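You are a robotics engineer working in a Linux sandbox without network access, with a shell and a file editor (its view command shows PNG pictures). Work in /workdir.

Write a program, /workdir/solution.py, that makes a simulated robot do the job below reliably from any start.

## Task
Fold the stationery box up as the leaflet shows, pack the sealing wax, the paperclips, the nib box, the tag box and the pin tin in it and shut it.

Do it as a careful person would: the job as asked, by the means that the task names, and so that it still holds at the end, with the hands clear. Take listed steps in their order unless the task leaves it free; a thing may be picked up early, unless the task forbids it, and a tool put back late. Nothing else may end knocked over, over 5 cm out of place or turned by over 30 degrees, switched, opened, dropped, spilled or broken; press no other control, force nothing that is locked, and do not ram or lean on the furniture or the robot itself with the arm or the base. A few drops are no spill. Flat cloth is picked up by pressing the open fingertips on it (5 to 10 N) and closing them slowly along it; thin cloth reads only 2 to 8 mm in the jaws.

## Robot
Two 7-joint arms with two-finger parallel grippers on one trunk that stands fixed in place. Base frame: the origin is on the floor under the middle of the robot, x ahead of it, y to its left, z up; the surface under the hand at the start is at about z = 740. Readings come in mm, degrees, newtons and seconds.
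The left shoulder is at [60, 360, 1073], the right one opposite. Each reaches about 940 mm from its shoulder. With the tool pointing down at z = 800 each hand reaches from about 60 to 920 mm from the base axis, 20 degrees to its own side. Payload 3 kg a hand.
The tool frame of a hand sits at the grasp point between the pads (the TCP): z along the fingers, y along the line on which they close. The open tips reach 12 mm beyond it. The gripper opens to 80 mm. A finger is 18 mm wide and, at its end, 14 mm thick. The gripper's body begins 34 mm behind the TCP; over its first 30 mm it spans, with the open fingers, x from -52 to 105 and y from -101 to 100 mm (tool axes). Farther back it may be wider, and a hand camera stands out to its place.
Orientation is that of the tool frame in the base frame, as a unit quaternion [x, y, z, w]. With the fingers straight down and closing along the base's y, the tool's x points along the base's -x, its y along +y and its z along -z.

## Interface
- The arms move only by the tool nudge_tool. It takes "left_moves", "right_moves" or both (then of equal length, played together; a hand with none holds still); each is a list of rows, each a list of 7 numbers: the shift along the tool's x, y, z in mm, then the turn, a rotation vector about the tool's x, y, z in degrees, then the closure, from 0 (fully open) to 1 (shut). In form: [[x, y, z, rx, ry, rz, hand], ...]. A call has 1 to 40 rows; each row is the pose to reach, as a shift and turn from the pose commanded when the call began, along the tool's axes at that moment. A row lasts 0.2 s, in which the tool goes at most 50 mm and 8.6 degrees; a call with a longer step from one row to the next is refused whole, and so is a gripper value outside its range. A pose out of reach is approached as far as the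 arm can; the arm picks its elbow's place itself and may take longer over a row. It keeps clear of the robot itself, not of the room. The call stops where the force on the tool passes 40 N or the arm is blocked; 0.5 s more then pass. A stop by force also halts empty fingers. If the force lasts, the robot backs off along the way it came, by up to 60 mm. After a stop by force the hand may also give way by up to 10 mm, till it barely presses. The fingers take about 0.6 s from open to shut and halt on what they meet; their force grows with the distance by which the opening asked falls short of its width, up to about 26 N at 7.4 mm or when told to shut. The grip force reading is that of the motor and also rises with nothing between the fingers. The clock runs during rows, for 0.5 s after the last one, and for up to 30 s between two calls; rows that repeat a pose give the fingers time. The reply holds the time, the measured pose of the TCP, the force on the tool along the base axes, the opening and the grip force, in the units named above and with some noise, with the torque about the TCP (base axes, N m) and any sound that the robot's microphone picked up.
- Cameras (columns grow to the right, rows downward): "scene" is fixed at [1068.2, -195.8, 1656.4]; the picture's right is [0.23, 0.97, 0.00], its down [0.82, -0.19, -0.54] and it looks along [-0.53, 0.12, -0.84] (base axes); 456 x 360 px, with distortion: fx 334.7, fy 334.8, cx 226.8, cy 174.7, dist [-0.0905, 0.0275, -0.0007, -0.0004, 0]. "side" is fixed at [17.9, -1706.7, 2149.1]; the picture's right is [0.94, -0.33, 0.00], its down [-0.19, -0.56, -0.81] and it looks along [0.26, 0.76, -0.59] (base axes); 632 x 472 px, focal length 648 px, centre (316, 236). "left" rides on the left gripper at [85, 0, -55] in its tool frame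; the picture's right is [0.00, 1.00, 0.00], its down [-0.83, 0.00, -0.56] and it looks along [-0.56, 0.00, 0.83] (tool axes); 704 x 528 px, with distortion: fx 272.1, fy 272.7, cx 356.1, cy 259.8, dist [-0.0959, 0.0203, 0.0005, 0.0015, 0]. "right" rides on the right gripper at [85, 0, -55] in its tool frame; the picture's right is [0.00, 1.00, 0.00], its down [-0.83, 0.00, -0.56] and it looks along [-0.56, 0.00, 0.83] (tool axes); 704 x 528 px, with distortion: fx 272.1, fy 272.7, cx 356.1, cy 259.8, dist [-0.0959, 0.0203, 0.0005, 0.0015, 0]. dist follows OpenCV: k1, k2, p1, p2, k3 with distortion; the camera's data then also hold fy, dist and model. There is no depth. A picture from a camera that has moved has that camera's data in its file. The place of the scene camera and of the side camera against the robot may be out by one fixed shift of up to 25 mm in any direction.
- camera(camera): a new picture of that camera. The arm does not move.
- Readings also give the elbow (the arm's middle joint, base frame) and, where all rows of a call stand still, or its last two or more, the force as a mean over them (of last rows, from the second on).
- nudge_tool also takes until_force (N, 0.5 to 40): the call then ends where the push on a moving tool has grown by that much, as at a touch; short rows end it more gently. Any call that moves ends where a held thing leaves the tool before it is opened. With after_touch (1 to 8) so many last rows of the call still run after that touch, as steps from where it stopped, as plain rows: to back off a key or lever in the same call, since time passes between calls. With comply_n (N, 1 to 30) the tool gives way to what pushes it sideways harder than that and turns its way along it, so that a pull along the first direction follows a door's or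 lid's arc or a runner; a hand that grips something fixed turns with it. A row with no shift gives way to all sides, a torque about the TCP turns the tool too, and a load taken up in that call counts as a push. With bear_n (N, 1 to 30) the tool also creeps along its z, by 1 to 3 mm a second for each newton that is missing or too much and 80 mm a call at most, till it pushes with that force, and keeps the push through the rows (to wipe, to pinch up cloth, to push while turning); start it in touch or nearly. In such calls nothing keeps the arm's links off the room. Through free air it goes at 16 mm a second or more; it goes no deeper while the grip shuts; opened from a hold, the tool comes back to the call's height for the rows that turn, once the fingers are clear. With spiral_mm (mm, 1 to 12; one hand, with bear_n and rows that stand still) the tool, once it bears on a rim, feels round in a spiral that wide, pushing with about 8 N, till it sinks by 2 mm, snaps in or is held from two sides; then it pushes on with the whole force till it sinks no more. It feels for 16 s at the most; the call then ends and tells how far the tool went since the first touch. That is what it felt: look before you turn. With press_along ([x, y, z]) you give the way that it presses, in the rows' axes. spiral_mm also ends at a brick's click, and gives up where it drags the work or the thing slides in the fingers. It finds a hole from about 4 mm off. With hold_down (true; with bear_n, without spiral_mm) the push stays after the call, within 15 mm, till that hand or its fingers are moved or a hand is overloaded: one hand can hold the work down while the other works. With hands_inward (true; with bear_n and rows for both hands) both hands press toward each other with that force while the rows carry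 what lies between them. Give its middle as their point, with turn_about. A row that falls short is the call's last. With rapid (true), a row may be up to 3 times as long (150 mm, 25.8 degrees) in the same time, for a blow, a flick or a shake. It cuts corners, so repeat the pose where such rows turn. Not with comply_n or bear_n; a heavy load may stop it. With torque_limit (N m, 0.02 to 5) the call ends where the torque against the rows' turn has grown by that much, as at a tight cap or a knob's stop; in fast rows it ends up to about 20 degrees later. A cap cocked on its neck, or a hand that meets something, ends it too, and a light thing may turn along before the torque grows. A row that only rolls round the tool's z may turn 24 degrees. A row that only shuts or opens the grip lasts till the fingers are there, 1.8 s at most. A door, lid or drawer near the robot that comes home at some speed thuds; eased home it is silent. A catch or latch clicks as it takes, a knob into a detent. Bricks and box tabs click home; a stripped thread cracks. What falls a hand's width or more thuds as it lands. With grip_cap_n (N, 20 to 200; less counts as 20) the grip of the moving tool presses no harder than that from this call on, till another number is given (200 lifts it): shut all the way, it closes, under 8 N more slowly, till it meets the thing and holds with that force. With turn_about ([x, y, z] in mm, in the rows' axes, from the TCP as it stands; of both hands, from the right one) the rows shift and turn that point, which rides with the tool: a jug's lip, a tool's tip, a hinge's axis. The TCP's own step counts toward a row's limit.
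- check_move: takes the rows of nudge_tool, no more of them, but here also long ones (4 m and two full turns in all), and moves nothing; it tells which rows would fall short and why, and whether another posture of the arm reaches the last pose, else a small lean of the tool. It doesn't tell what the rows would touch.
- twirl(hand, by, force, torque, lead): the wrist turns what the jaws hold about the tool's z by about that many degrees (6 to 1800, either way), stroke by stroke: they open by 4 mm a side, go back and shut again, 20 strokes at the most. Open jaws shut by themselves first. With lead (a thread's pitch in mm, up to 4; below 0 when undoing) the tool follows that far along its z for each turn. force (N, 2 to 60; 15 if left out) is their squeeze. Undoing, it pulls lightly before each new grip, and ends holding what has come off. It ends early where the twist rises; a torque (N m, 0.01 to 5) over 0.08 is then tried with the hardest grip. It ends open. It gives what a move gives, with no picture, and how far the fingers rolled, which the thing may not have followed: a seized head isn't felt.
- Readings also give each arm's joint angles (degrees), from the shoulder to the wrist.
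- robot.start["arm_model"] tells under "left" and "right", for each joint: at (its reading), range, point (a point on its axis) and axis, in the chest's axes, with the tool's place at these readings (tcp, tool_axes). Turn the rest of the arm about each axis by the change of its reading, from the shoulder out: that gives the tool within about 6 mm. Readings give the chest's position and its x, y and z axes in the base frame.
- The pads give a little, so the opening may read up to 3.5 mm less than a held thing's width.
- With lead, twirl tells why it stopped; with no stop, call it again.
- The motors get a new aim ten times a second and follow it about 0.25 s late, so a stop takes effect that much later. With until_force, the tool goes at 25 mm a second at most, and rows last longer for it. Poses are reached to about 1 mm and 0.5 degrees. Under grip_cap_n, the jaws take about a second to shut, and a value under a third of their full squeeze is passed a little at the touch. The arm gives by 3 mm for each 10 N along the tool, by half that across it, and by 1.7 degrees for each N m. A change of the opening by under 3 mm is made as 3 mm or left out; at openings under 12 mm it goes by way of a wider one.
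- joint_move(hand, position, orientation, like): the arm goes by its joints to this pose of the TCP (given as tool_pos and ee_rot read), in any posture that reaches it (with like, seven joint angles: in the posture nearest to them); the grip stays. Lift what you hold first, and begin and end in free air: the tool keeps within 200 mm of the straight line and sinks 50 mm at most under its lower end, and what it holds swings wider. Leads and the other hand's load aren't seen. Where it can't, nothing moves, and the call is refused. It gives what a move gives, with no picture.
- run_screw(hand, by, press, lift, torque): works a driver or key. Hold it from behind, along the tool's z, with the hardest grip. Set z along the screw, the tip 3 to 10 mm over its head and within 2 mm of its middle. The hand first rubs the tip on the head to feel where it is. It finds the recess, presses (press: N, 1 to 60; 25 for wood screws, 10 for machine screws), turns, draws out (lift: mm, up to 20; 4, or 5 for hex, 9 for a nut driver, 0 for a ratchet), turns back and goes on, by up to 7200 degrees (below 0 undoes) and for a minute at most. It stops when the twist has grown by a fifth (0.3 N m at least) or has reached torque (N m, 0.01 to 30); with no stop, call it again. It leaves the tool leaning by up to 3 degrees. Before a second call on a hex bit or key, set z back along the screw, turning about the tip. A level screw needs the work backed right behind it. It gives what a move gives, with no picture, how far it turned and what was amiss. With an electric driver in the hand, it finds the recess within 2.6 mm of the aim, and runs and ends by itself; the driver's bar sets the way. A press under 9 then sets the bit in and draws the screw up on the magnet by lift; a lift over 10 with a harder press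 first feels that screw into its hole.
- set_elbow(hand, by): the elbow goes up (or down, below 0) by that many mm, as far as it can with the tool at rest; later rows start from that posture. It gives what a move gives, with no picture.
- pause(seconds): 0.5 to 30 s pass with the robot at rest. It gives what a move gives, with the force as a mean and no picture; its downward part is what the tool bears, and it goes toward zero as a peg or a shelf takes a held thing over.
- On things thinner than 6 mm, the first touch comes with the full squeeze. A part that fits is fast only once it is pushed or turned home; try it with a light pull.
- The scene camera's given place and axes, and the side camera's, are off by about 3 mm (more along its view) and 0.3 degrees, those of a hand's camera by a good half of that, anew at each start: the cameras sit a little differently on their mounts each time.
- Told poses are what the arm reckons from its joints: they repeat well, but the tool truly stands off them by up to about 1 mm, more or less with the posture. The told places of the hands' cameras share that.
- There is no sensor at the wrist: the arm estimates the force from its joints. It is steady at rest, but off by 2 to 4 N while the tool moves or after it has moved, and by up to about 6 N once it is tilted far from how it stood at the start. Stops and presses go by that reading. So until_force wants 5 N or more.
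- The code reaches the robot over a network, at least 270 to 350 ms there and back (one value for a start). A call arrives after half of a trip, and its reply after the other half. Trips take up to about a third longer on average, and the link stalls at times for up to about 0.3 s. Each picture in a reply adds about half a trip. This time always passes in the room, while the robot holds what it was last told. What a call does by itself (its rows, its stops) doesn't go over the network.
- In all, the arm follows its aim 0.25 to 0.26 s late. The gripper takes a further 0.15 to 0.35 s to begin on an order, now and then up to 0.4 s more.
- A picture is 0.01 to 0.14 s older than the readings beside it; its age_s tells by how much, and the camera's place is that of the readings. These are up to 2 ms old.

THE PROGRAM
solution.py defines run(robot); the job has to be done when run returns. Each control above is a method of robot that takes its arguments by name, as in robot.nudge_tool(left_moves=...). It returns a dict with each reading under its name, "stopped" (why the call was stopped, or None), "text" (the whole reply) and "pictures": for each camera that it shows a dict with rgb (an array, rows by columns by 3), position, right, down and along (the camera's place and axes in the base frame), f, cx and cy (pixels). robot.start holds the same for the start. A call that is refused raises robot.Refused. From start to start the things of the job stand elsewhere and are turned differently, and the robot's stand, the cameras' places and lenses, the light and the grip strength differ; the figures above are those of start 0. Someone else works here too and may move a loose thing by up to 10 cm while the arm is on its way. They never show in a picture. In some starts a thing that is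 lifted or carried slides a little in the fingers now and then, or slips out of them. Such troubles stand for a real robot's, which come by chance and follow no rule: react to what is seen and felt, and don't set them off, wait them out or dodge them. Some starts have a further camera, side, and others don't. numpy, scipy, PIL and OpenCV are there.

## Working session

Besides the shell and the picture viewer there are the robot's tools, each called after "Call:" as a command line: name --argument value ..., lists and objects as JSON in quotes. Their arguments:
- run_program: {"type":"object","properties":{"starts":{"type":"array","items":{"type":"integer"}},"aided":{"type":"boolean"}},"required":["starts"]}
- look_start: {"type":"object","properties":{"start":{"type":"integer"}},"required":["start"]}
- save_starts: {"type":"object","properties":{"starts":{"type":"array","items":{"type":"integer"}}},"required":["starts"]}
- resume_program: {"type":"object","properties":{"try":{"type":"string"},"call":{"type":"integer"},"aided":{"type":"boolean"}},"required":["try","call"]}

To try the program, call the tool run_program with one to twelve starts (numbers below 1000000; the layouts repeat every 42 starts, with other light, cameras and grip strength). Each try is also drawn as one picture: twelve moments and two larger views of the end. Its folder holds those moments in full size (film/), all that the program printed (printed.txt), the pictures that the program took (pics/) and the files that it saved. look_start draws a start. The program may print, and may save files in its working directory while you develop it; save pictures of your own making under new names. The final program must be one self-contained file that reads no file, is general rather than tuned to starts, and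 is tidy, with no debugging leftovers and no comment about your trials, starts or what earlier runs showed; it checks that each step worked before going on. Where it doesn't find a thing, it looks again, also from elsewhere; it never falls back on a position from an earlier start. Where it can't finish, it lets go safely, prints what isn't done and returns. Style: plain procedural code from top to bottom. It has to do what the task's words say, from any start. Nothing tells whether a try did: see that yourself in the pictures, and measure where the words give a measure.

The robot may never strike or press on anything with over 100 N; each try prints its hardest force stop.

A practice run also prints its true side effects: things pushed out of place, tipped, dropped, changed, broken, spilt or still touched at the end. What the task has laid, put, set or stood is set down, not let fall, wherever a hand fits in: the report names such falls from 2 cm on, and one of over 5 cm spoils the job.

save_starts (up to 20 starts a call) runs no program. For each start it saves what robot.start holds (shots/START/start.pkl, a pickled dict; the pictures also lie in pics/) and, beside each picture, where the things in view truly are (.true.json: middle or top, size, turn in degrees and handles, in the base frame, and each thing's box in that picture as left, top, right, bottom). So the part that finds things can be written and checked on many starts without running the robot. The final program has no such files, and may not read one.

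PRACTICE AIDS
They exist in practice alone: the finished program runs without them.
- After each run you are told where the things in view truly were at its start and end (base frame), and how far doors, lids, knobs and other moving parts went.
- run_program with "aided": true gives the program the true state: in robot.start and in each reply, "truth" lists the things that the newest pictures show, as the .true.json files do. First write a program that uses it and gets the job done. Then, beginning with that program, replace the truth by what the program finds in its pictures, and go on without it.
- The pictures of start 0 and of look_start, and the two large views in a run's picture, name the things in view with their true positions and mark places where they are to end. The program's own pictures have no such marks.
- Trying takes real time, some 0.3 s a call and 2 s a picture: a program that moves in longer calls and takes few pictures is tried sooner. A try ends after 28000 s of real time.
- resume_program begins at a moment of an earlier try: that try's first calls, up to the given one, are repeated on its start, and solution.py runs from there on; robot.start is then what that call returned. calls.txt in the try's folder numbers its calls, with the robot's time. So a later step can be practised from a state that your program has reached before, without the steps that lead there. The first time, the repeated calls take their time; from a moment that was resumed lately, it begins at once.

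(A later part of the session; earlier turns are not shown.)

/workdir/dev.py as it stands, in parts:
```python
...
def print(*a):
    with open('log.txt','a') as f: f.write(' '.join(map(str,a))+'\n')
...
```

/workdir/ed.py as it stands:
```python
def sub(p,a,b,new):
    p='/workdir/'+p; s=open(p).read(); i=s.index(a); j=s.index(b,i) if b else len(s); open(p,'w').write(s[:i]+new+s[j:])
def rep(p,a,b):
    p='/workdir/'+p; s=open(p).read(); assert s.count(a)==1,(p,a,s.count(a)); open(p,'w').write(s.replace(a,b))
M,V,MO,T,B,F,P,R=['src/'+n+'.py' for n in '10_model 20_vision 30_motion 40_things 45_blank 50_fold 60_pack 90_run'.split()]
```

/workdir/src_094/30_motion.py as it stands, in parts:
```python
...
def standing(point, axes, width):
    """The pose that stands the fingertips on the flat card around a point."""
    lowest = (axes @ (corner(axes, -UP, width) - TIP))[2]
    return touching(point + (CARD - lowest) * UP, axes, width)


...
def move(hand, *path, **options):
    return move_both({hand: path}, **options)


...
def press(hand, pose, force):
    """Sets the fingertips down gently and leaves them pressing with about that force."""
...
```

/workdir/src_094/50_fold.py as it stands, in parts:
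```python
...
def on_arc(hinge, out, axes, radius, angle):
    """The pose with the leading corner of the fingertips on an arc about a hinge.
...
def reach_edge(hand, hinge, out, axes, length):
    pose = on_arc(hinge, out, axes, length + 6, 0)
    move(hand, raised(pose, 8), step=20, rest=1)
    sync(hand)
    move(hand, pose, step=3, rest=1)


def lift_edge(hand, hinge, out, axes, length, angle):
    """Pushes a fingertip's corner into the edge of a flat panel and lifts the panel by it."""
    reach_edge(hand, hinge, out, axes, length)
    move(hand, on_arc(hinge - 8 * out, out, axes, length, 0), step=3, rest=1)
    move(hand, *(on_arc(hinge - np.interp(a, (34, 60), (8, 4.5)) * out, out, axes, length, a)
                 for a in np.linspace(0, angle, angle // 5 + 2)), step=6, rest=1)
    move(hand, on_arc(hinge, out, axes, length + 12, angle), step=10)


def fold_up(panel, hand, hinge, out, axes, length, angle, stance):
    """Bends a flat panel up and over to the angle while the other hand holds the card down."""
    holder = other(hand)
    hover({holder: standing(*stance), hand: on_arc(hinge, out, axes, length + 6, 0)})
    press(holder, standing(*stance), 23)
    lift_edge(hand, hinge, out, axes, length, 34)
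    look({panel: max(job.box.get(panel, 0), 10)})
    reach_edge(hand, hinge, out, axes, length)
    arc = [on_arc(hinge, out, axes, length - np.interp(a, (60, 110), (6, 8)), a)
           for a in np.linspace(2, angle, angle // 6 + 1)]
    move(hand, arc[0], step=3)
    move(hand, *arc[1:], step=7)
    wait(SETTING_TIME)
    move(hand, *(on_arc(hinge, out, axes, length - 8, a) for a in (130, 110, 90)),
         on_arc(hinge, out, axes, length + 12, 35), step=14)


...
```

```bash
cd /workdir; for k in base out10 out20 in8 hard yaw+ yaw-; do echo "$k: $(grep -hF "TRY $k " runs/095*/log.txt | cut -d' ' -f3- | tr '\n' '|')"; done; grep -h "Error" runs/095*/log.txt
```

```text
base: z0.6 F10 0.0 14.5|z0.6 F12 0.7 15.9|z0.4 F9 0.0 14.8|z-0.0 F11 0.2 14.4|z0.3 F9 0.0 14.7|z1.6 F9 0.0 14.9|z1.1 F11 0.0 14.2|z1.2 F8 0.0 14.4|
out10: z1.2 F11 0.0 15.0|z2.2 F21 1.2 14.5|trouble stopped in row 4 (right hand): the force on the tool passed its limit at 40 N (t|trouble stopped in row 4 (right hand): the force on the tool passed its limit at 46 N (t|z1.6 F15 0.0 13.9|z2.5 F16 0.0 0.5|z0.9 F8 0.0 13.6|z1.3 F9 0.0 14.3|
out20: trouble stopped in row 6 (right hand): the force on the tool passed its limit at 41 N (t|trouble stopped in row 6 (right hand): the force on the tool passed its limit at 41 N (t|trouble out of reach|trouble stopped in row 5 (right hand): the force on the tool passed its limit at 48 N (t|z5.7 F20 0.0 -0.0|trouble out of reach|z3.1 F23 0.0 0.0|z2.4 F17 0.0 12.9|
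in8: z1.3 F10 0.0 14.6|z0.4 F12 1.2 15.3|z0.0 F7 0.0 14.4|z-0.1 F11 0.3 14.5|z1.0 F9 0.0 14.9|z0.3 F13 0.0 13.9|z0.5 F10 0.0 14.3|z1.2 F10 0.0 14.2|
hard: z0.5 F12 0.0 15.2|z0.5 F17 1.4 15.8|z0.1 F14 0.0 15.6|z-0.2 F14 0.5 15.1|z0.5 F13 0.0 14.8|z0.9 F14 0.0 14.4|z0.8 F12 0.0 13.7|z0.7 F12 0.0 14.7|
yaw+: z0.4 F11 0.4 2.3|z0.4 F11 1.7 3.2|z-0.1 F10 0.0 2.0|z-0.1 F12 0.8 2.2|z0.4 F9 0.0 1.0|z0.4 F8 0.0 1.2|z0.7 F10 0.0 0.9|z0.5 F10 0.0 1.1|
yaw-: z1.5 F15 0.4 14.8|z1.4 F19 1.7 14.3|z0.9 F12 0.0 13.7|z0.9 F16 0.9 14.5|z1.5 F14 0.0 12.9|z1.4 F14 0.0 13.3|z1.5 F12 0.0 13.6|z0.1 F25 0.0 0.0|
```

```bash
cd /workdir && cat > e.py <<'E'
from ed import *
sub(F,"def lift_edge","    move(hand, on_arc(hinge, out, axes, length + 12, angle)",'''def lift_edge(hand, hinge, out, axes, length, angle):
    """Pushes a fingertip's corner into the edge of a flat panel and lifts the panel by it.

    The blank gives more to a push across it than to one along it.
    """
    depth = 8 + 2 * abs(out[0])
    reach_edge(hand, hinge, out, axes, length)
    move(hand, on_arc(hinge - depth * out, out, axes, length, 0), step=3, rest=1)
    move(hand, *(on_arc(hinge - np.interp(a, (34, 60), (depth, 4.5)) * out, out, axes, length, a)
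                 for a in np.linspace(0, angle, angle // 5 + 2)), step=6, rest=1)
''')
rep(F,"""    press(holder, standing(*stance), 23)
    lift_edge(hand, hinge, out, axes, length, 34)""","""    press(holder, standing(*stance), 25)
    lift_edge(hand, hinge, out, axes, length, 34)""")
E
python3 e.py; ./build.py
python3 - <<'E'
import re,glob
for d in sorted(glob.glob('/workdir/runs/095*'))[:2]:
    print(open(d+'/log.txt').read().split('TRY hard')[0][-900:])
E
```

```text
un>main |r [-148.9 -55.0 7.8] F[-10  -2   3] | 550.0 -71.6 4.0
  122 226s run>main |r [-146.6 -55.2 20.0] F[-7 -6 -2] | side-=15
TRY in8 z1.3 F10 0.0 14.6
  123 227s run>main |r [-162.1 -54.2 28.0] F[1 2 1] | side-=0
  124 231s run>main |r [-143.6 -53.9 9.2] F[3 0 6] | 
  125 233s run>main |l [25.0 69.5 18.0] F[-2  2 -1] w80 |r [-143.6 -53.3 33.5] F[ 0  1 -1] | 
  126 235s main>hover |l [25.0 69.2 88.3] F[-1  2 -1] w80 |r [-159.7 -54.0 89.2] F[ 0 -1 -1] | 
LOOK 128 550.6 -70.9 4.3 ERR 1.0 0.5 0.5 0.2s
  129 238s main>press |l [25.2 70.4 6.3] F[-2  1  0] w80 | 
  130 241s main>press |l [25.7 69.9 3.1] F[-8  8 27] w80 | 
  131 244s main>reach_edge |r [-160.7 -52.5 14.6] F[-1  0  2] | 
  132 245s main>reach_edge |r [-159.6 -52.7 6.3] F[-1  0  2] | 
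  133 247s run>main |r [-147.4 -55.2 5.8] F[-12  -4   5] | 555.0 -72.0 4.8
  134 249s run>main |r [-144.9 -55.2 18.3] F[-10  -4  -2] | side-=15

 [-146.5 -54.5 18.5] F[-7 -5 -6] | side-=14
TRY in8 z0.0 F7 0.0 14.4
  124 243s run>main |r [-161.9 -53.5 28.0] F[ 0 -3 -2] | 584.2 -69.0 2.9 side-=0
  125 248s run>main |r [-142.6 -53.9 8.2] F[-1 -2  4] | 
  126 249s run>main |l [24.7 70.8 16.7] F[ 1 -2  0] w80 |r [-143.3 -53.8 31.5] F[-1  0 -2] | 582.0 -68.8 2.9
  127 251s main>hover |l [25.4 70.5 88.5] F[ 0 -1  0] w80 |r [-159.8 -53.7 88.0] F[1 1 0] | 
LOOK 129 583.7 -69.6 3.3 ERR 1.7 -0.8 0.4 0.2s
  130 255s main>press |l [24.6 69.7 6.4] F[0 1 1] w80 | 
  131 258s main>press |l [25.3 69.0 3.0] F[-8  6 25] w80 | 
  132 259s main>press |l [25.4 68.9 3.0] F[-9  7 29] w80 | 
  133 262s main>reach_edge |r [-160.4 -53.2 14.0] F[1 1 0] | 
  134 264s main>reach_edge |r [-159.7 -53.4 5.7] F[ 1  1 -1] | 
  135 266s run>main |r [-148.7 -54.8 5.4] F[-14  -6   6] | 587.4 -69.0 3.7
  136 268s run>main |r [-145.7 -55.0 17.9] F[-9 -8 -3] | side-=16
```

Call:
run_program --starts '[139,140,141,142,143,144,145,146,147,148,149,150]' --aided true

```text
start 139: the program ran to its end; ended at 1148 s after 493 calls; force stops 0; side effects: none; picture: runs/096_start139/film.png
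truly, at the start (base frame, mm): stationery box middle [659.0, 28.0, 741.0], turned -4.0 degrees; sealing wax middle [700.0, -226.0, 749.0], turned -168.0 degrees; stationery box inside top [659.0, 30.0, 743.0], turned -4.0 degrees; paperclips middle [834.0, -266.0, 750.0], turned 176.0 degrees; nib box middle [481.0, 452.0, 749.0], turned 74.0 degrees; tag box middle [618.0, 551.0, 749.0], turned -173.0 degrees; pin tin middle [568.0, -220.0, 750.0], turned 139.0 degrees; stationery box inner wall middle [648.0, -132.0, 741.0], turned to 0.0 degrees (shut 90.0, open 0.0); stationery box wall top middle [650.0, -105.0, 741.0], turned to -0.0 degrees (shut 90.0, open 0.0); stationery box front wall middle [652.0, -77.0, 741.0], turned to -0.0 degrees (shut 90.0, open 0.0); stationery box left front ear middle [531.0, -70.0, 741.0], turned to -0.0 degrees (shut 90.0, open 0.0); stationery box left lid wing middle [564.0, 245.0, 741.0], turned to 0.0 degrees (shut 90.0, open 0.0); stationery box lid middle [674.0, 234.0, 741.0], turned to 0.0 degrees (shut 90.0, open 0.0); stationery box lid flap middle [681.0, 330.0, 741.0], turned to 0.0 degrees (shut 90.0, open 0.0); stationery box right front ear middle [772.0, -88.0, 741.0], turned to -0.0 degrees (shut 90.0, open 0.0); stationery box left back ear middle [546.0, 142.0, 741.0], turned to 0.0 degrees (shut 90.0, open 0.0)
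truly, at the end (base frame, mm): stationery box middle [636.0, -69.0, 741.0], turned 1.0 degrees; sealing wax middle [600.0, -71.0, 752.0], turned -178.0 degrees; stationery box inside top [636.0, -68.0, 743.0], turned 1.0 degrees; paperclips middle [602.0, -25.0, 753.0], turned 179.0 degrees; nib box middle [599.0, -114.0, 752.0], turned 2.0 degrees; tag box middle [681.0, -94.0, 752.0], turned 91.0 degrees; pin tin middle [679.0, -26.0, 753.0], turned -170.0 degrees; stationery box wall top middle [638.0, -148.0, 790.0], turned to 80.0 degrees (shut 90.0, open 0.0); stationery box left front ear middle [571.0, -149.0, 765.0], turned to 89.6 degrees (shut 90.0, open 0.0); stationery box lid flap middle [638.0, -140.0, 774.0], turned to 88.2 degrees (shut 90.0, open 0.0); stationery box front wall middle [638.0, -151.0, 766.0], turned to 89.5 degrees (shut 90.0, open 0.0); stationery box inner wall middle [638.0, -144.0, 767.0], turned to 99.0 degrees (shut 90.0, open 0.0); stationery box left lid wing middle [544.0, -68.0, 773.0], turned to 90.4 degrees (shut 90.0, open 0.0); stationery box left side middle [540.0, -72.0, 766.0], turned to 90.2 degrees (shut 90.0, open 0.0); stationery box lid middle [636.0, -62.0, 791.0], turned to 91.2 degrees (shut 90.0, open 0.0); stationery box right front ear middle [705.0, -146.0, 766.0], turned to 89.6 degrees (shut 90.0, open 0.0)
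truly, parts that move: stationery box inner wall turns from 90 (shut) to 0 (open) degrees: 0 at the start, -1.6 to 108.9 on the way, 99 at the end; stationery box wall top turns from 90 (shut) to 0 (open) degrees: -0 at the start, -0.1 to 98.6 on the way, 80 at the end; stationery box front wall turns from 90 (shut) to 0 (open) degrees: -0 at the start, -0 to 90.6 on the way, 89.5 at the end; stationery box left front ear turns from 90 (shut) to 0 (open) degrees: -0 at the start, -26.8 to 149.6 on the way, 89.6 at the end; stationery box left lid wing turns from 90 (shut) to 0 (open) degrees: 0 at the start, 0 to 161.6 on the way, 90.4 at the end; stationery box lid turns from 90 (shut) to 0 (open) degrees: 0 at the start, 0 to 92 on the way, 91.2 at the end; stationery box lid flap turns from 90 (shut) to 0 (open) degrees: 0 at the start, 0 to 134.4 on the way, 88.2 at the end; stationery box right front ear turns from 90 (shut) to 0 (open) degrees: -0 at the start, -35.9 to 146.5 on the way, 89.6 at the end

start 140: the program ran to its end; ended at 1080 s after 449 calls; force stops 0; side effects: none; picture: runs/096_start140/film.png
truly, at the start (base frame, mm): stationery box middle [596.0, -14.0, 741.0], turned -178.0 degrees; sealing wax middle [487.0, -389.0, 749.0], turned 134.0 degrees; stationery box inside top [596.0, -16.0, 743.0], turned -178.0 degrees; paperclips middle [796.0, -356.0, 750.0], turned 74.0 degrees; nib box middle [538.0, 353.0, 749.0], turned -68.0 degrees; tag box middle [675.0, 236.0, 749.0], turned -122.0 degrees; pin tin middle [720.0, -482.0, 750.0], turned -126.0 degrees; stationery box right lid wing middle [494.0, -228.0, 741.0], turned to 0.0 degrees (shut 90.0, open 0.0); stationery box lid middle [604.0, -220.0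, 741.0], turned to 0.0 degrees (shut 90.0, open 0.0); stationery box lid flap middle [608.0, -316.0, 741.0], turned to 0.0 degrees (shut 90.0, open 0.0); stationery box right back ear middle [480.0, -124.0, 741.0], turned to 0.0 degrees (shut 90.0, open 0.0); stationery box back wall middle [600.0, -120.0, 741.0], turned to -0.0 degrees (shut 90.0, open 0.0); stationery box left front ear middle [712.0, 98.0, 741.0], turned to -0.0 degrees (shut 90.0, open 0.0); stationery box inner wall middle [590.0, 146.0, 741.0], turned to 0.0 degrees (shut 90.0, open 0.0); stationery box wall top middle [591.0, 119.0, 741.0], turned to -0.0 degrees (shut 90.0, open 0.0); stationery box front wall middle [592.0, 92.0, 741.0], turned to -0.0 degrees (shut 90.0, open 0.0)
truly, at the end (base frame, mm): stationery box middle [616.0, 80.0, 741.0], turned -179.0 degrees; sealing wax middle [579.0, 76.0, 752.0], turned 0.0 degrees; stationery box inside top [616.0, 78.0, 743.0], turned -179.0 degrees; paperclips middle [582.0, 123.0, 753.0], turned -179.0 degrees; nib box middle [581.0, 36.0, 752.0], turned -178.0 degrees; tag box middle [662.0, 53.0, 752.0], turned -89.0 degrees; pin tin middle [659.0, 121.0, 753.0], turned -136.0 degrees; stationery box wall top middle [615.0, 158.0, 790.0], turned to 79.8 degrees (shut 90.0, open 0.0); stationery box right front ear middle [548.0, 157.0, 765.0], turned to 89.6 degrees (shut 90.0, open 0.0); stationery box lid flap middle [615.0, 150.0, 773.0], turned to 88.0 degrees (shut 90.0, open 0.0); stationery box front wall middle [615.0, 161.0, 766.0], turned to 89.5 degrees (shut 90.0, open 0.0); stationery box inner wall middle [615.0, 154.0, 767.0], turned to 99.2 degrees (shut 90.0, open 0.0); stationery box lid middle [616.0, 72.0, 791.0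], turned to 91.5 degrees (shut 90.0, open 0.0); stationery box right lid wing middle [524.0, 75.0, 773.0], turned to 89.7 degrees (shut 90.0, open 0.0); stationery box right side middle [519.0, 78.0, 766.0], turned to 90.3 degrees (shut 90.0, open 0.0); stationery box left front ear middle [682.0, 159.0, 766.0], turned to 89.6 degrees (shut 90.0, open 0.0)
truly, parts that move: stationery box right lid wing turns from 90 (shut) to 0 (open) degrees: 0 at the start, 0 to 159.2 on the way, 89.7 at the end; stationery box lid turns from 90 (shut) to 0 (open) degrees: 0 at the start, 0 to 92 on the way, 91.5 at the end; stationery box lid flap turns from 90 (shut) to 0 (open) degrees: 0 at the start, 0 to 134.9 on the way, 88 at the end; stationery box right back ear turns from 90 (shut) to 0 (open) degrees: 0 at the start, -31.8 to 149.9 on the way, 87.9 at the end; stationery box back wall turns from 90 (shut) to 0 (open) degrees: -0 at the start, -0.1 to 90.5 on the way, 87.3 at the end; stationery box left front ear turns from 90 (shut) to 0 (open) degrees: -0 at the start, -28.1 to 147.5 on the way, 89.6 at the end; stationery box inner wall turns from 90 (shut) to 0 (open) degrees: 0 at the start, -0.3 to 109.5 on the way, 99.2 at the end; stationery box wall top turns from 90 (shut) to 0 (open) degrees: -0 at the start, -0.1 to 94.9 on the way, 79.8 at the end

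start 141: the program ran to its end; ended at 1041 s after 450 calls; force stops 0; side effects: none; picture: runs/096_start141/film.png
truly, at the start (base frame, mm): stationery box middle [580.0, -117.0, 741.0], turned -29.0 degrees; sealing wax middle [554.0, -418.0, 749.0], turned -172.0 degrees; stationery box inside top [581.0, -116.0, 743.0], turned -29.0 degrees; paperclips middle [705.0, -311.0, 750.0], turned -70.0 degrees; nib box middle [637.0, 257.0, 749.0], turned -5.0 degrees; tag box middle [746.0, 338.0, 749.0], turned -128.0 degrees; pin tin middle [446.0, -322.0, 750.0], turned -169.0 degrees; stationery box inner wall middle [503.0, -258.0, 741.0], turned to 0.0 degrees (shut 90.0, open 0.0); stationery box wall top middle [516.0, -234.0, 741.0], turned to -0.0 degrees (shut 90.0, open 0.0); stationery box front wall middle [529.0, -210.0, 741.0], turned to -0.0 degrees (shut 90.0, open 0.0); stationery box left front ear middle [423.0, -153.0, 741.0], turned to -0.0 degrees (shut 90.0, open 0.0); stationery box left back ear middle [525.0, 33.0, 741.0], turned to 0.0 degrees (shut 90.0, open 0.0); stationery box left lid wing middle [584.0, 119.0, 741.0], turned to 0.0 degrees (shut 90.0, open 0.0); stationery box right front ear middle [634.0, -269.0, 741.0], turned to -0.0 degrees (shut 90.0, open 0.0); stationery box left side middle [474.0, -59.0, 741.0], turned to 0.0 degrees (shut 90.0, open 0.0); stationery box lid middle [679.0, 63.0, 741.0], turned to 0.0 degrees (shut 90.0, open 0.0)
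truly, at the end (base frame, mm): stationery box middle [599.0, -69.0, 741.0], turned -3.0 degrees; stationery box inside top [599.0, -68.0, 743.0], turned -3.0 degrees; nib box middle [561.0, -109.0, 752.0], turned -3.0 degrees; tag box middle [642.0, -96.0, 752.0], turned -92.0 degrees; pin tin middle [643.0, -29.0, 753.0], turned -132.0 degrees; stationery box wall top middle [596.0, -148.0, 790.0], turned to 80.0 degrees (shut 90.0, open 0.0); stationery box left front ear middle [528.0, -144.0, 766.0], turned to 89.6 degrees (shut 90.0, open 0.0); stationery box lid flap middle [596.0, -139.0, 773.0], turned to 87.9 degrees (shut 90.0, open 0.0); stationery box front wall middle [595.0, -151.0, 766.0], turned to 89.5 degrees (shut 90.0, open 0.0); stationery box inner wall middle [596.0, -144.0, 767.0], turned to 99.0 degrees (shut 90.0, open 0.0); stationery box lid middle [600.0, -62.0, 791.0], turned to 91.5 degrees (shut 90.0, open 0.0); stationery box left lid wing middle [508.0, -61.0, 773.0], turned to 89.9 degrees (shut 90.0, open 0.0); stationery box left side middle [503.0, -65.0, 766.0], turned to 89.8 degrees (shut 90.0, open 0.0); stationery box right lid wing middle [690.0, -70.0, 773.0], turned to 92.9 degrees (shut 90.0, open 0.0); stationery box left back ear middle [534.0, 13.0, 766.0], turned to 89.4 degrees (shut 90.0, open 0.0); stationery box right side middle [696.0, -74.0, 766.0], turned to 89.4 degrees (shut 90.0, open 0.0)
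truly, parts that move: stationery box inner wall turns from 90 (shut) to 0 (open) degrees: 0 at the start, 0 to 112.1 on the way, 99 at the end; stationery box wall top turns from 90 (shut) to 0 (open) degrees: -0 at the start, -0.1 to 97.8 on the way, 80 at the end; stationery box front wall turns from 90 (shut) to 0 (open) degrees: -0 at the start, -0 to 90.5 on the way, 89.5 at the end; stationery box left front ear turns from 90 (shut) to 0 (open) degrees: -0 at the start, -27.3 to 146.6 on the way, 89.6 at the end; stationery box left back ear turns from 90 (shut) to 0 (open) degrees: 0 at the start, -31.5 to 145.1 on the way, 89.4 at the end; stationery box left lid wing turns from 90 (shut) to 0 (open) degrees: 0 at the start, 0 to 157.6 on the way, 89.9 at the end; stationery box right front ear turns from 90 (shut) to 0 (open) degrees: -0 at the start, -42 to 145.2 on the way, 89.6 at the end; stationery box left side turns from 90 (shut) to 0 (open) degrees: 0 at the start, 0 to 147.5 on the way, 89.8 at the end

start 142: the program ran to its end; ended at 1436 s after 678 calls; force stops 0; side effects: none; picture: runs/096_start142/film.png
truly, at the start (base frame, mm): stationery box middle [671.0, 16.0, 741.0], turned 34.0 degrees; sealing wax middle [604.0, -256.0, 749.0], turned -28.0 degrees; stationery box inside top [670.0, 17.0, 743.0], turned 34.0 degrees; paperclips middle [765.0, -215.0, 750.0], turned -136.0 degrees; nib box middle [553.0, 460.0, 749.0], turned -23.0 degrees; tag box middle [812.0, 426.0, 749.0], turned 121.0 degrees; pin tin middle [573.0, -407.0, 750.0], turned -109.0 degrees; stationery box lid middle [557.0, 187.0, 741.0], turned to 0.0 degrees (shut 90.0, open 0.0); stationery box left lid wing middle [463.0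, 129.0, 741.0], turned to 0.0 degrees (shut 90.0, open 0.0); stationery box lid flap middle [503.0, 267.0, 741.0], turned to 0.0 degrees (shut 90.0, open 0.0); stationery box back wall middle [612.0, 104.0, 741.0], turned to -0.0 degrees (shut 90.0, open 0.0); stationery box left back ear middle [512.0, 36.0, 741.0], turned to 0.0 degrees (shut 90.0, open 0.0); stationery box right lid wing middle [647.0, 251.0, 741.0], turned to 0.0 degrees (shut 90.0, open 0.0); stationery box right back ear middle [713.0, 170.0, 741.0], turned to 0.0 degrees (shut 90.0, open 0.0); stationery box left front ear middle [630.0, -141.0, 741.0], turned to -0.0 degrees (shut 90.0, open 0.0); stationery box left side middle [570.0, -51.0, 741.0], turned to 0.0 degrees (shut 90.0, open 0.0)
truly, at the end (base frame, mm): stationery box middle [628.0, -69.0, 741.0], turned 2.0 degrees; sealing wax middle [591.0, -69.0, 752.0], turned 2.0 degrees; stationery box inside top [628.0, -67.0, 743.0], turned 2.0 degrees; paperclips middle [592.0, -25.0, 753.0], turned -178.0 degrees; tag box middle [674.0, -93.0, 752.0], turned 91.0 degrees; pin tin middle [670.0, -25.0, 753.0], turned -67.0 degrees; stationery box wall top middle [630.0, -147.0, 790.0], turned to 79.8 degrees (shut 90.0, open 0.0); stationery box left front ear middle [563.0, -149.0, 766.0], turned to 89.6 degrees (shut 90.0, open 0.0); stationery box lid flap middle [630.0, -139.0, 774.0], turned to 88.3 degrees (shut 90.0, open 0.0); stationery box front wall middle [630.0, -151.0, 766.0], turned to 89.5 degrees (shut 90.0, open 0.0); stationery box inner wall middle [630.0, -143.0, 767.0], turned to 99.2 degrees (shut 90.0, open 0.0); stationery box left lid wing middle [536.0, -68.0, 773.0], turned to 90.4 degrees (shut 90.0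, open 0.0); stationery box lid middle [628.0, -61.0, 792.0], turned to 91.0 degrees (shut 90.0, open 0.0); stationery box left side middle [531.0, -71.0, 766.0], turned to 89.6 degrees (shut 90.0, open 0.0); stationery box right front ear middle [698.0, -145.0, 766.0], turned to 89.6 degrees (shut 90.0, open 0.0); stationery box left back ear middle [556.0, 8.0, 766.0], turned to 89.4 degrees (shut 90.0, open 0.0)
truly, parts that move: stationery box lid turns from 90 (shut) to 0 (open) degrees: 0 at the start, 0 to 92 on the way, 91 at the end; stationery box left lid wing turns from 90 (shut) to 0 (open) degrees: 0 at the start, 0 to 160.2 on the way, 90.4 at the end; stationery box lid flap turns from 90 (shut) to 0 (open) degrees: 0 at the start, 0 to 136.6 on the way, 88.3 at the end; stationery box back wall turns from 90 (shut) to 0 (open) degrees: -0 at the start, -0.1 to 90.5 on the way, 87.2 at the end; stationery box left back ear turns from 90 (shut) to 0 (open) degrees: 0 at the start, -30.5 to 146 on the way, 89.4 at the end; stationery box right lid wing turns from 90 (shut) to 0 (open) degrees: 0 at the start, 0 to 157.1 on the way, 92.3 at the end; stationery box right back ear turns from 90 (shut) to 0 (open) degrees: 0 at the start, -32.3 to 148 on the way, 86.8 at the end; stationery box left front ear turns from 90 (shut) to 0 (open) degrees: -0 at the start, -26.2 to 148.8 on the way, 89.6 at the end

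start 143: the program ran to its end; ended at 1088 s after 469 calls; force stops 0; side effects: none; picture: runs/096_start143/film.png
truly, at the start (base frame, mm): stationery box middle [621.0, -53.0, 741.0], turned 26.0 degrees; sealing wax middle [476.0, -335.0, 749.0], turned 62.0 degrees; stationery box inside top [621.0, -51.0, 743.0], turned 26.0 degrees; paperclips middle [602.0, -412.0, 750.0], turned -144.0 degrees; nib box middle [565.0, 348.0, 749.0], turned 90.0 degrees; tag box middle [663.0, 312.0, 749.0], turned 4.0 degrees; pin tin middle [729.0, -320.0, 750.0], turned -115.0 degrees; stationery box lid middle [530.0, 132.0, 741.0], turned to 0.0 degrees (shut 90.0, open 0.0); stationery box back wall middle [575.0, 42.0, 741.0], turned to -0.0 degrees (shut 90.0, open 0.0); stationery box right lid wing middle [628.0, 184.0, 741.0], turned to 0.0 degrees (shut 90.0, open 0.0); stationery box right back ear middle [683.0, 95.0, 741.0], turned to 0.0 degrees (shut 90.0, open 0.0); stationery box left front ear middle [561.0, -202.0, 741.0], turned to -0.0 degrees (shut 90.0, open 0.0); stationery box inner wall middle [692.0, -196.0, 741.0], turned to 0.0 degrees (shut 90.0, open 0.0); stationery box lid flap middle [488.0, 219.0, 741.0], turned to 0.0 degrees (shut 90.0, open 0.0); stationery box wall top middle [680.0, -172.0, 741.0], turned to -0.0 degrees (shut 90.0, open 0.0); stationery box left lid wing middle [430.0, 86.0, 741.0], turned to 0.0 degrees (shut 90.0, open 0.0)
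truly, at the end (base frame, mm): stationery box middle [588.0, -70.0, 741.0], turned 2.0 degrees; sealing wax middle [551.0, -70.0, 752.0], turned 1.0 degrees; stationery box inside top [588.0, -68.0, 743.0], turned 2.0 degrees; paperclips middle [552.0, -26.0, 753.0], turned -179.0 degrees; nib box middle [552.0, -113.0, 752.0], turned 2.0 degrees; tag box middle [632.0, -93.0, 752.0], turned -89.0 degrees; pin tin middle [629.0, -27.0, 753.0], turned -63.0 degrees; stationery box wall top middle [590.0, -148.0, 790.0], turned to 79.8 degrees (shut 90.0, open 0.0); stationery box left front ear middle [523.0, -150.0, 765.0], turned to 89.6 degrees (shut 90.0, open 0.0); stationery box lid flap middle [590.0, -140.0, 770.0], turned to 87.2 degrees (shut 90.0, open 0.0); stationery box front wall middle [590.0, -152.0, 766.0], turned to 89.5 degrees (shut 90.0, open 0.0); stationery box inner wall middle [590.0, -145.0, 767.0], turned to 99.2 degrees (shut 90.0, open 0.0); stationery box lid middle [587.0, -63.0, 790.0], turned to 92.4 degrees (shut 90.0, open 0.0); stationery box right front ear middle [657.0, -146.0, 766.0], turned to 89.6 degrees (shut 90.0, open 0.0); stationery box left lid wing middle [496.0, -69.0, 771.0], turned to 90.4 degrees (shut 90.0, open 0.0); stationery box left side middle [491.0, -73.0, 766.0], turned to 90.1 degrees (shut 90.0, open 0.0)
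truly, parts that move: stationery box lid turns from 90 (shut) to 0 (open) degrees: 0 at the start, 0 to 92.4 on the way, 92.4 at the end; stationery box back wall turns from 90 (shut) to 0 (open) degrees: -0 at the start, -1 to 90.5 on the way, 87.4 at the end; stationery box right lid wing turns from 90 (shut) to 0 (open) degrees: 0 at the start, 0 to 157.8 on the way, 92.8 at the end; stationery box right back ear turns from 90 (shut) to 0 (open) degrees: 0 at the start, -42.8 to 146.2 on the way, 85.4 at the end; stationery box left front ear turns from 90 (shut) to 0 (open) degrees: -0 at the start, -27.2 to 150.1 on the way, 89.6 at the end; stationery box inner wall turns from 90 (shut) to 0 (open) degrees: 0 at the start, -0.2 to 111.6 on the way, 99.2 at the end; stationery box lid flap turns from 90 (shut) to 0 (open) degrees: 0 at the start, 0 to 135.9 on the way, 87.2 at the end; stationery box wall top turns from 90 (shut) to 0 (open) degrees: -0 at the start, -0.1 to 97.4 on the way, 79.8 at the end

start 144: the program ran to its end; ended at 1072 s after 442 calls; force stops 0; side effects: none; picture: runs/096_start144/film.png
truly, at the start (base frame, mm): stationery box middle [619.0, 37.0, 741.0], turned 3.0 degrees; sealing wax middle [617.0, -224.0, 749.0], turned -154.0 degrees; stationery box inside top [619.0, 39.0, 743.0], turned 3.0 degrees; paperclips middle [648.0, -340.0, 750.0], turned -80.0 degrees; nib box middle [524.0, 446.0, 749.0], turned 13.0 degrees; tag box middle [734.0, 450.0, 749.0], turned -102.0 degrees; pin tin middle [735.0, -327.0, 750.0], turned 68.0 degrees; stationery box left front ear middle [505.0, -77.0, 741.0], turned to -0.0 degrees (shut 90.0, open 0.0); stationery box inner wall middle [629.0,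 -123.0, 741.0], turned to 0.0 degrees (shut 90.0, open 0.0); stationery box wall top middle [627.0, -96.0, 741.0], turned to -0.0 degrees (shut 90.0, open 0.0); stationery box front wall middle [625.0, -68.0, 741.0], turned to -0.0 degrees (shut 90.0, open 0.0); stationery box lid middle [607.0, 243.0, 741.0], turned to 0.0 degrees (shut 90.0, open 0.0); stationery box back wall middle [613.0, 143.0, 741.0], turned to -0.0 degrees (shut 90.0, open 0.0); stationery box left lid wing middle [496.0, 240.0, 741.0], turned to 0.0 degrees (shut 90.0, open 0.0); stationery box left back ear middle [493.0, 135.0, 741.0], turned to 0.0 degrees (shut 90.0, open 0.0); stationery box left side middle [499.0, 30.0, 741.0], turned to 0.0 degrees (shut 90.0, open 0.0)
truly, at the end (base frame, mm): stationery box middle [576.0, -72.0, 741.0], turned -1.0 degrees; sealing wax middle [539.0, -73.0, 752.0], turned 179.0 degrees; stationery box inside top [576.0, -71.0, 743.0], turned -1.0 degrees; paperclips middle [543.0, -28.0, 753.0], turned -1.0 degrees; nib box middle [538.0, -114.0, 752.0], turned -2.0 degrees; tag box middle [619.0, -100.0, 752.0], turned -92.0 degrees; pin tin middle [620.0, -33.0, 753.0], turned 106.0 degrees; stationery box wall top middle [574.0, -151.0, 790.0], turned to 80.2 degrees (shut 90.0, open 0.0); stationery box lid flap middle [574.0, -143.0, 773.0], turned to 88.0 degrees (shut 90.0, open 0.0); stationery box front wall middle [574.0, -154.0, 766.0], turned to 89.5 degrees (shut 90.0, open 0.0); stationery box inner wall middle [574.0, -147.0, 767.0], turned to 98.8 degrees (shut 90.0, open 0.0); stationery box left front ear middle [507.0, -149.0, 766.0], turned to 89.6 degrees (shut 90.0, open 0.0); stationery box right front ear middle [641.0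, -152.0, 766.0], turned to 89.6 degrees (shut 90.0, open 0.0); stationery box lid middle [576.0, -65.0, 791.0], turned to 91.5 degrees (shut 90.0, open 0.0); stationery box left lid wing middle [484.0, -67.0, 773.0], turned to 89.6 degrees (shut 90.0, open 0.0); stationery box left side middle [479.0, -70.0, 766.0], turned to 90.0 degrees (shut 90.0, open 0.0)
truly, parts that move: stationery box left front ear turns from 90 (shut) to 0 (open) degrees: -0 at the start, -26.4 to 145.4 on the way, 89.6 at the end; stationery box inner wall turns from 90 (shut) to 0 (open) degrees: 0 at the start, -0.6 to 112 on the way, 98.8 at the end; stationery box wall top turns from 90 (shut) to 0 (open) degrees: -0 at the start, -0.1 to 98.1 on the way, 80.2 at the end; stationery box front wall turns from 90 (shut) to 0 (open) degrees: -0 at the start, -0 to 90.5 on the way, 89.5 at the end; stationery box lid turns from 90 (shut) to 0 (open) degrees: 0 at the start, 0 to 92 on the way, 91.5 at the end; stationery box back wall turns from 90 (shut) to 0 (open) degrees: -0 at the start, -0.5 to 90.5 on the way, 87.3 at the end; stationery box left lid wing turns from 90 (shut) to 0 (open) degrees: 0 at the start, 0 to 160.5 on the way, 89.6 at the end; stationery box left back ear turns from 90 (shut) to 0 (open) degrees: 0 at the start, -30.6 to 144.7 on the way, 85.8 at the end

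start 145: the program ran to its end; ended at 1051 s after 451 calls; force stops 0; side effects: none; picture: runs/096_start145/film.png
truly, at the start (base frame, mm): stationery box middle [538.0, 103.0, 741.0], turned -148.0 degrees; sealing wax middle [459.0, -236.0, 749.0], turned 155.0 degrees; stationery box inside top [539.0, 102.0, 743.0], turned -148.0 degrees; paperclips middle [653.0, -477.0, 750.0], turned -116.0 degrees; nib box middle [564.0, 382.0, 749.0], turned -99.0 degrees; tag box middle [438.0, 386.0, 749.0], turned -154.0 degrees; pin tin middle [454.0, -364.0, 750.0], turned 80.0 degrees; stationery box left front ear middle [583.0, 259.0, 741.0], turned to -0.0 degrees (shut 90.0, open 0.0); stationery box front wall middle [482.0, 193.0, 741.0], turned to -0.0 degrees (shut 90.0, open 0.0); stationery box left side middle [641.0, 168.0, 741.0], turned to 0.0 degrees (shut 90.0, open 0.0); stationery box wall top middle [468.0, 216.0, 741.0], turned to -0.0 degrees (shut 90.0, open 0.0); stationery box inner wall middle [453.0, 239.0, 741.0], turned to 0.0 degrees (shut 90.0, open 0.0); stationery box left back ear middle [696.0, 79.0, 741.0], turned to 0.0 degrees (shut 90.0, open 0.0); stationery box right front ear middle [379.0, 130.0, 741.0], turned to -0.0 degrees (shut 90.0, open 0.0); stationery box back wall middle [595.0, 14.0, 741.0], turned to -0.0 degrees (shut 90.0, open 0.0); stationery box right lid wing middle [556.0, -133.0, 741.0], turned to 0.0 degrees (shut 90.0, open 0.0)
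truly, at the end (base frame, mm): stationery box middle [576.0, 72.0, 741.0], turned -178.0 degrees; sealing wax middle [539.0, 68.0, 752.0], turned -178.0 degrees; stationery box inside top [576.0, 70.0, 743.0], turned -178.0 degrees; tag box middle [621.0, 46.0, 752.0], turned 92.0 degrees; pin tin middle [617.0, 112.0, 753.0], turned 122.0 degrees; stationery box wall top middle [573.0, 150.0, 790.0], turned to 80.0 degrees (shut 90.0, open 0.0); stationery box front wall middle [573.0, 154.0, 766.0], turned to 89.5 degrees (shut 90.0, open 0.0); stationery box inner wall middle [573.0, 146.0, 767.0], turned to 99.0 degrees (shut 90.0, open 0.0); stationery box right front ear middle [506.0, 148.0, 766.0], turned to 89.6 degrees (shut 90.0, open 0.0); stationery box lid flap middle [574.0, 143.0, 763.0], turned to 86.8 degrees (shut 90.0, open 0.0); stationery box left front ear middle [641.0, 153.0, 766.0], turned to 89.6 degrees (shut 90.0, open 0.0); stationery box lid middle [576.0, 66.0, 786.0], turned to 93.3 degrees (shut 90.0, open 0.0); stationery box right lid wing middle [484.0, 65.0, 768.0], turned to 89.7 degrees (shut 90.0, open 0.0); stationery box right side middle [480.0, 68.0, 766.0], turned to 89.7 degrees (shut 90.0, open 0.0); stationery box left lid wing middle [667.0, 72.0, 768.0], turned to 92.3 degrees (shut 90.0, open 0.0); stationery box left side middle [673.0, 75.0, 766.0], turned to 89.5 degrees (shut 90.0, open 0.0)
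truly, parts that move: stationery box left front ear turns from 90 (shut) to 0 (open) degrees: -0 at the start, -42.5 to 148.2 on the way, 89.6 at the end; stationery box front wall turns from 90 (shut) to 0 (open) degrees: -0 at the start, -0 to 90.6 on the way, 89.5 at the end; stationery box left side turns from 90 (shut) to 0 (open) degrees: 0 at the start, 0 to 150.5 on the way, 89.5 at the end; stationery box wall top turns from 90 (shut) to 0 (open) degrees: -0 at the start, -0.1 to 98.5 on the way, 80 at the end; stationery box inner wall turns from 90 (shut) to 0 (open) degrees: 0 at the start, 0 to 111.3 on the way, 99 at the end; stationery box left back ear turns from 90 (shut) to 0 (open) degrees: 0 at the start, -44 to 149.1 on the way, 87.2 at the end; stationery box right front ear turns from 90 (shut) to 0 (open) degrees: -0 at the start, -25.7 to 147.3 on the way, 89.6 at the end; stationery box back wall turns from 90 (shut) to 0 (open) degrees: -0 at the start, -0.1 to 90.5 on the way, 89.2 at the end

start 146: the program ran to its end; ended at 1060 s after 450 calls; force stops 0; side effects: none; picture: runs/096_start146/film.png
truly, at the start (base frame, mm): stationery box middle [588.0, 119.0, 741.0], turned -8.0 degrees; sealing wax middle [558.0, -202.0, 749.0], turned 161.0 degrees; stationery box inside top [589.0, 121.0, 743.0], turned -8.0 degrees; paperclips middle [617.0, -339.0, 750.0], turned -11.0 degrees; nib box middle [595.0, 571.0, 749.0], turned 131.0 degrees; tag box middle [511.0, 514.0, 749.0], turned 69.0 degrees; pin tin middle [504.0, -121.0, 750.0], turned -39.0 degrees; stationery box left lid wing middle [508.0, 342.0, 741.0], turned to 0.0 degrees (shut 90.0, open 0.0); stationery box lid middle [617.0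, 323.0, 741.0], turned to 0.0 degrees (shut 90.0, open 0.0); stationery box left back ear middle [484.0, 240.0, 741.0], turned to 0.0 degrees (shut 90.0, open 0.0); stationery box back wall middle [603.0, 224.0, 741.0], turned to -0.0 degrees (shut 90.0, open 0.0); stationery box lid flap middle [631.0, 418.0, 741.0], turned to 0.0 degrees (shut 90.0, open 0.0); stationery box left side middle [469.0, 136.0, 741.0], turned to 0.0 degrees (shut 90.0, open 0.0); stationery box right lid wing middle [727.0, 311.0, 741.0], turned to 0.0 degrees (shut 90.0, open 0.0); stationery box right back ear middle [722.0, 206.0, 741.0], turned to 0.0 degrees (shut 90.0, open 0.0); stationery box left front ear middle [454.0, 30.0, 741.0], turned to -0.0 degrees (shut 90.0, open 0.0)
truly, at the end (base frame, mm): stationery box middle [561.0, -70.0, 741.0], turned -2.0 degrees; stationery box inside top [561.0, -68.0, 743.0], turned -2.0 degrees; paperclips middle [530.0, -24.0, 753.0], turned -2.0 degrees; nib box middle [524.0, -110.0, 752.0], turned -2.0 degrees; tag box middle [604.0, -98.0, 752.0], turned 87.0 degrees; pin tin middle [605.0, -31.0, 753.0], turned 9.0 degrees; stationery box wall top middle [558.0, -148.0, 790.0], turned to 79.8 degrees (shut 90.0, open 0.0); stationery box lid flap middle [559.0, -140.0, 773.0], turned to 87.9 degrees (shut 90.0, open 0.0); stationery box front wall middle [558.0, -151.0, 766.0], turned to 89.5 degrees (shut 90.0, open 0.0); stationery box inner wall middle [558.0, -144.0, 767.0], turned to 99.2 degrees (shut 90.0, open 0.0); stationery box left front ear middle [491.0, -145.0, 765.0], turned to 89.6 degrees (shut 90.0, open 0.0); stationery box lid middle [562.0, -63.0, 791.0], turned to 91.6 degrees (shut 90.0, open 0.0);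 stationery box left lid wing middle [469.0, -62.0, 773.0], turned to 90.0 degrees (shut 90.0, open 0.0); stationery box left side middle [465.0, -66.0, 766.0], turned to 90.1 degrees (shut 90.0, open 0.0); stationery box right lid wing middle [652.0, -69.0, 773.0], turned to 93.2 degrees (shut 90.0, open 0.0); stationery box right side middle [658.0, -73.0, 766.0], turned to 89.4 degrees (shut 90.0, open 0.0)
truly, parts that move: stationery box left lid wing turns from 90 (shut) to 0 (open) degrees: 0 at the start, 0 to 158.5 on the way, 90 at the end; stationery box lid turns from 90 (shut) to 0 (open) degrees: 0 at the start, 0 to 92 on the way, 91.6 at the end; stationery box left back ear turns from 90 (shut) to 0 (open) degrees: 0 at the start, -32.5 to 143.9 on the way, 85.8 at the end; stationery box back wall turns from 90 (shut) to 0 (open) degrees: -0 at the start, -1.1 to 90.5 on the way, 87.3 at the end; stationery box lid flap turns from 90 (shut) to 0 (open) degrees: 0 at the start, 0 to 132.8 on the way, 87.9 at the end; stationery box left side turns from 90 (shut) to 0 (open) degrees: 0 at the start, 0 to 147.7 on the way, 90.1 at the end; stationery box right lid wing turns from 90 (shut) to 0 (open) degrees: 0 at the start, 0 to 158.6 on the way, 93.2 at the end; stationery box right back ear turns from 90 (shut) to 0 (open) degrees: 0 at the start, -31.7 to 145.5 on the way, 84.9 at the end

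start 147: the program ran to its end; ended at 1000 s after 418 calls; force stops 0; side effects: none; picture: runs/096_start147/film.png
truly, at the start (base frame, mm): stationery box middle [689.0, -12.0, 741.0], turned 15.0 degrees; sealing wax middle [527.0, -239.0, 749.0], turned 146.0 degrees; stationery box inside top [689.0, -11.0, 743.0], turned 15.0 degrees; paperclips middle [719.0, -330.0, 750.0], turned 23.0 degrees; nib box middle [784.0, 446.0, 749.0], turned 112.0 degrees; tag box middle [537.0, 356.0, 749.0], turned -26.0 degrees; pin tin middle [583.0, -374.0, 750.0], turned -87.0 degrees; stationery box lid middle [637.0, 187.0, 741.0], turned to 0.0 degrees (shut 90.0, open 0.0); stationery box left lid wing middle [529.0, 162.0, 741.0], turned to 0.0 degrees (shut 90.0, open 0.0); stationery box back wall middle [662.0, 90.0, 741.0], turned to -0.0 degrees (shut 90.0, open 0.0); stationery box lid flap middle [612.0, 280.0, 741.0], turned to 0.0 degrees (shut 90.0, open 0.0); stationery box left back ear middle [546.0, 59.0, 741.0], turned to 0.0 degrees (shut 90.0, open 0.0); stationery box left front ear middle [600.0, -147.0, 741.0], turned to -0.0 degrees (shut 90.0, open 0.0); stationery box right lid wing middle [743.0, 218.0, 741.0], turned to 0.0 degrees (shut 90.0, open 0.0); stationery box left side middle [572.0, -43.0, 741.0], turned to 0.0 degrees (shut 90.0, open 0.0); stationery box right back ear middle [779.0, 120.0, 741.0], turned to 0.0 degrees (shut 90.0, open 0.0)
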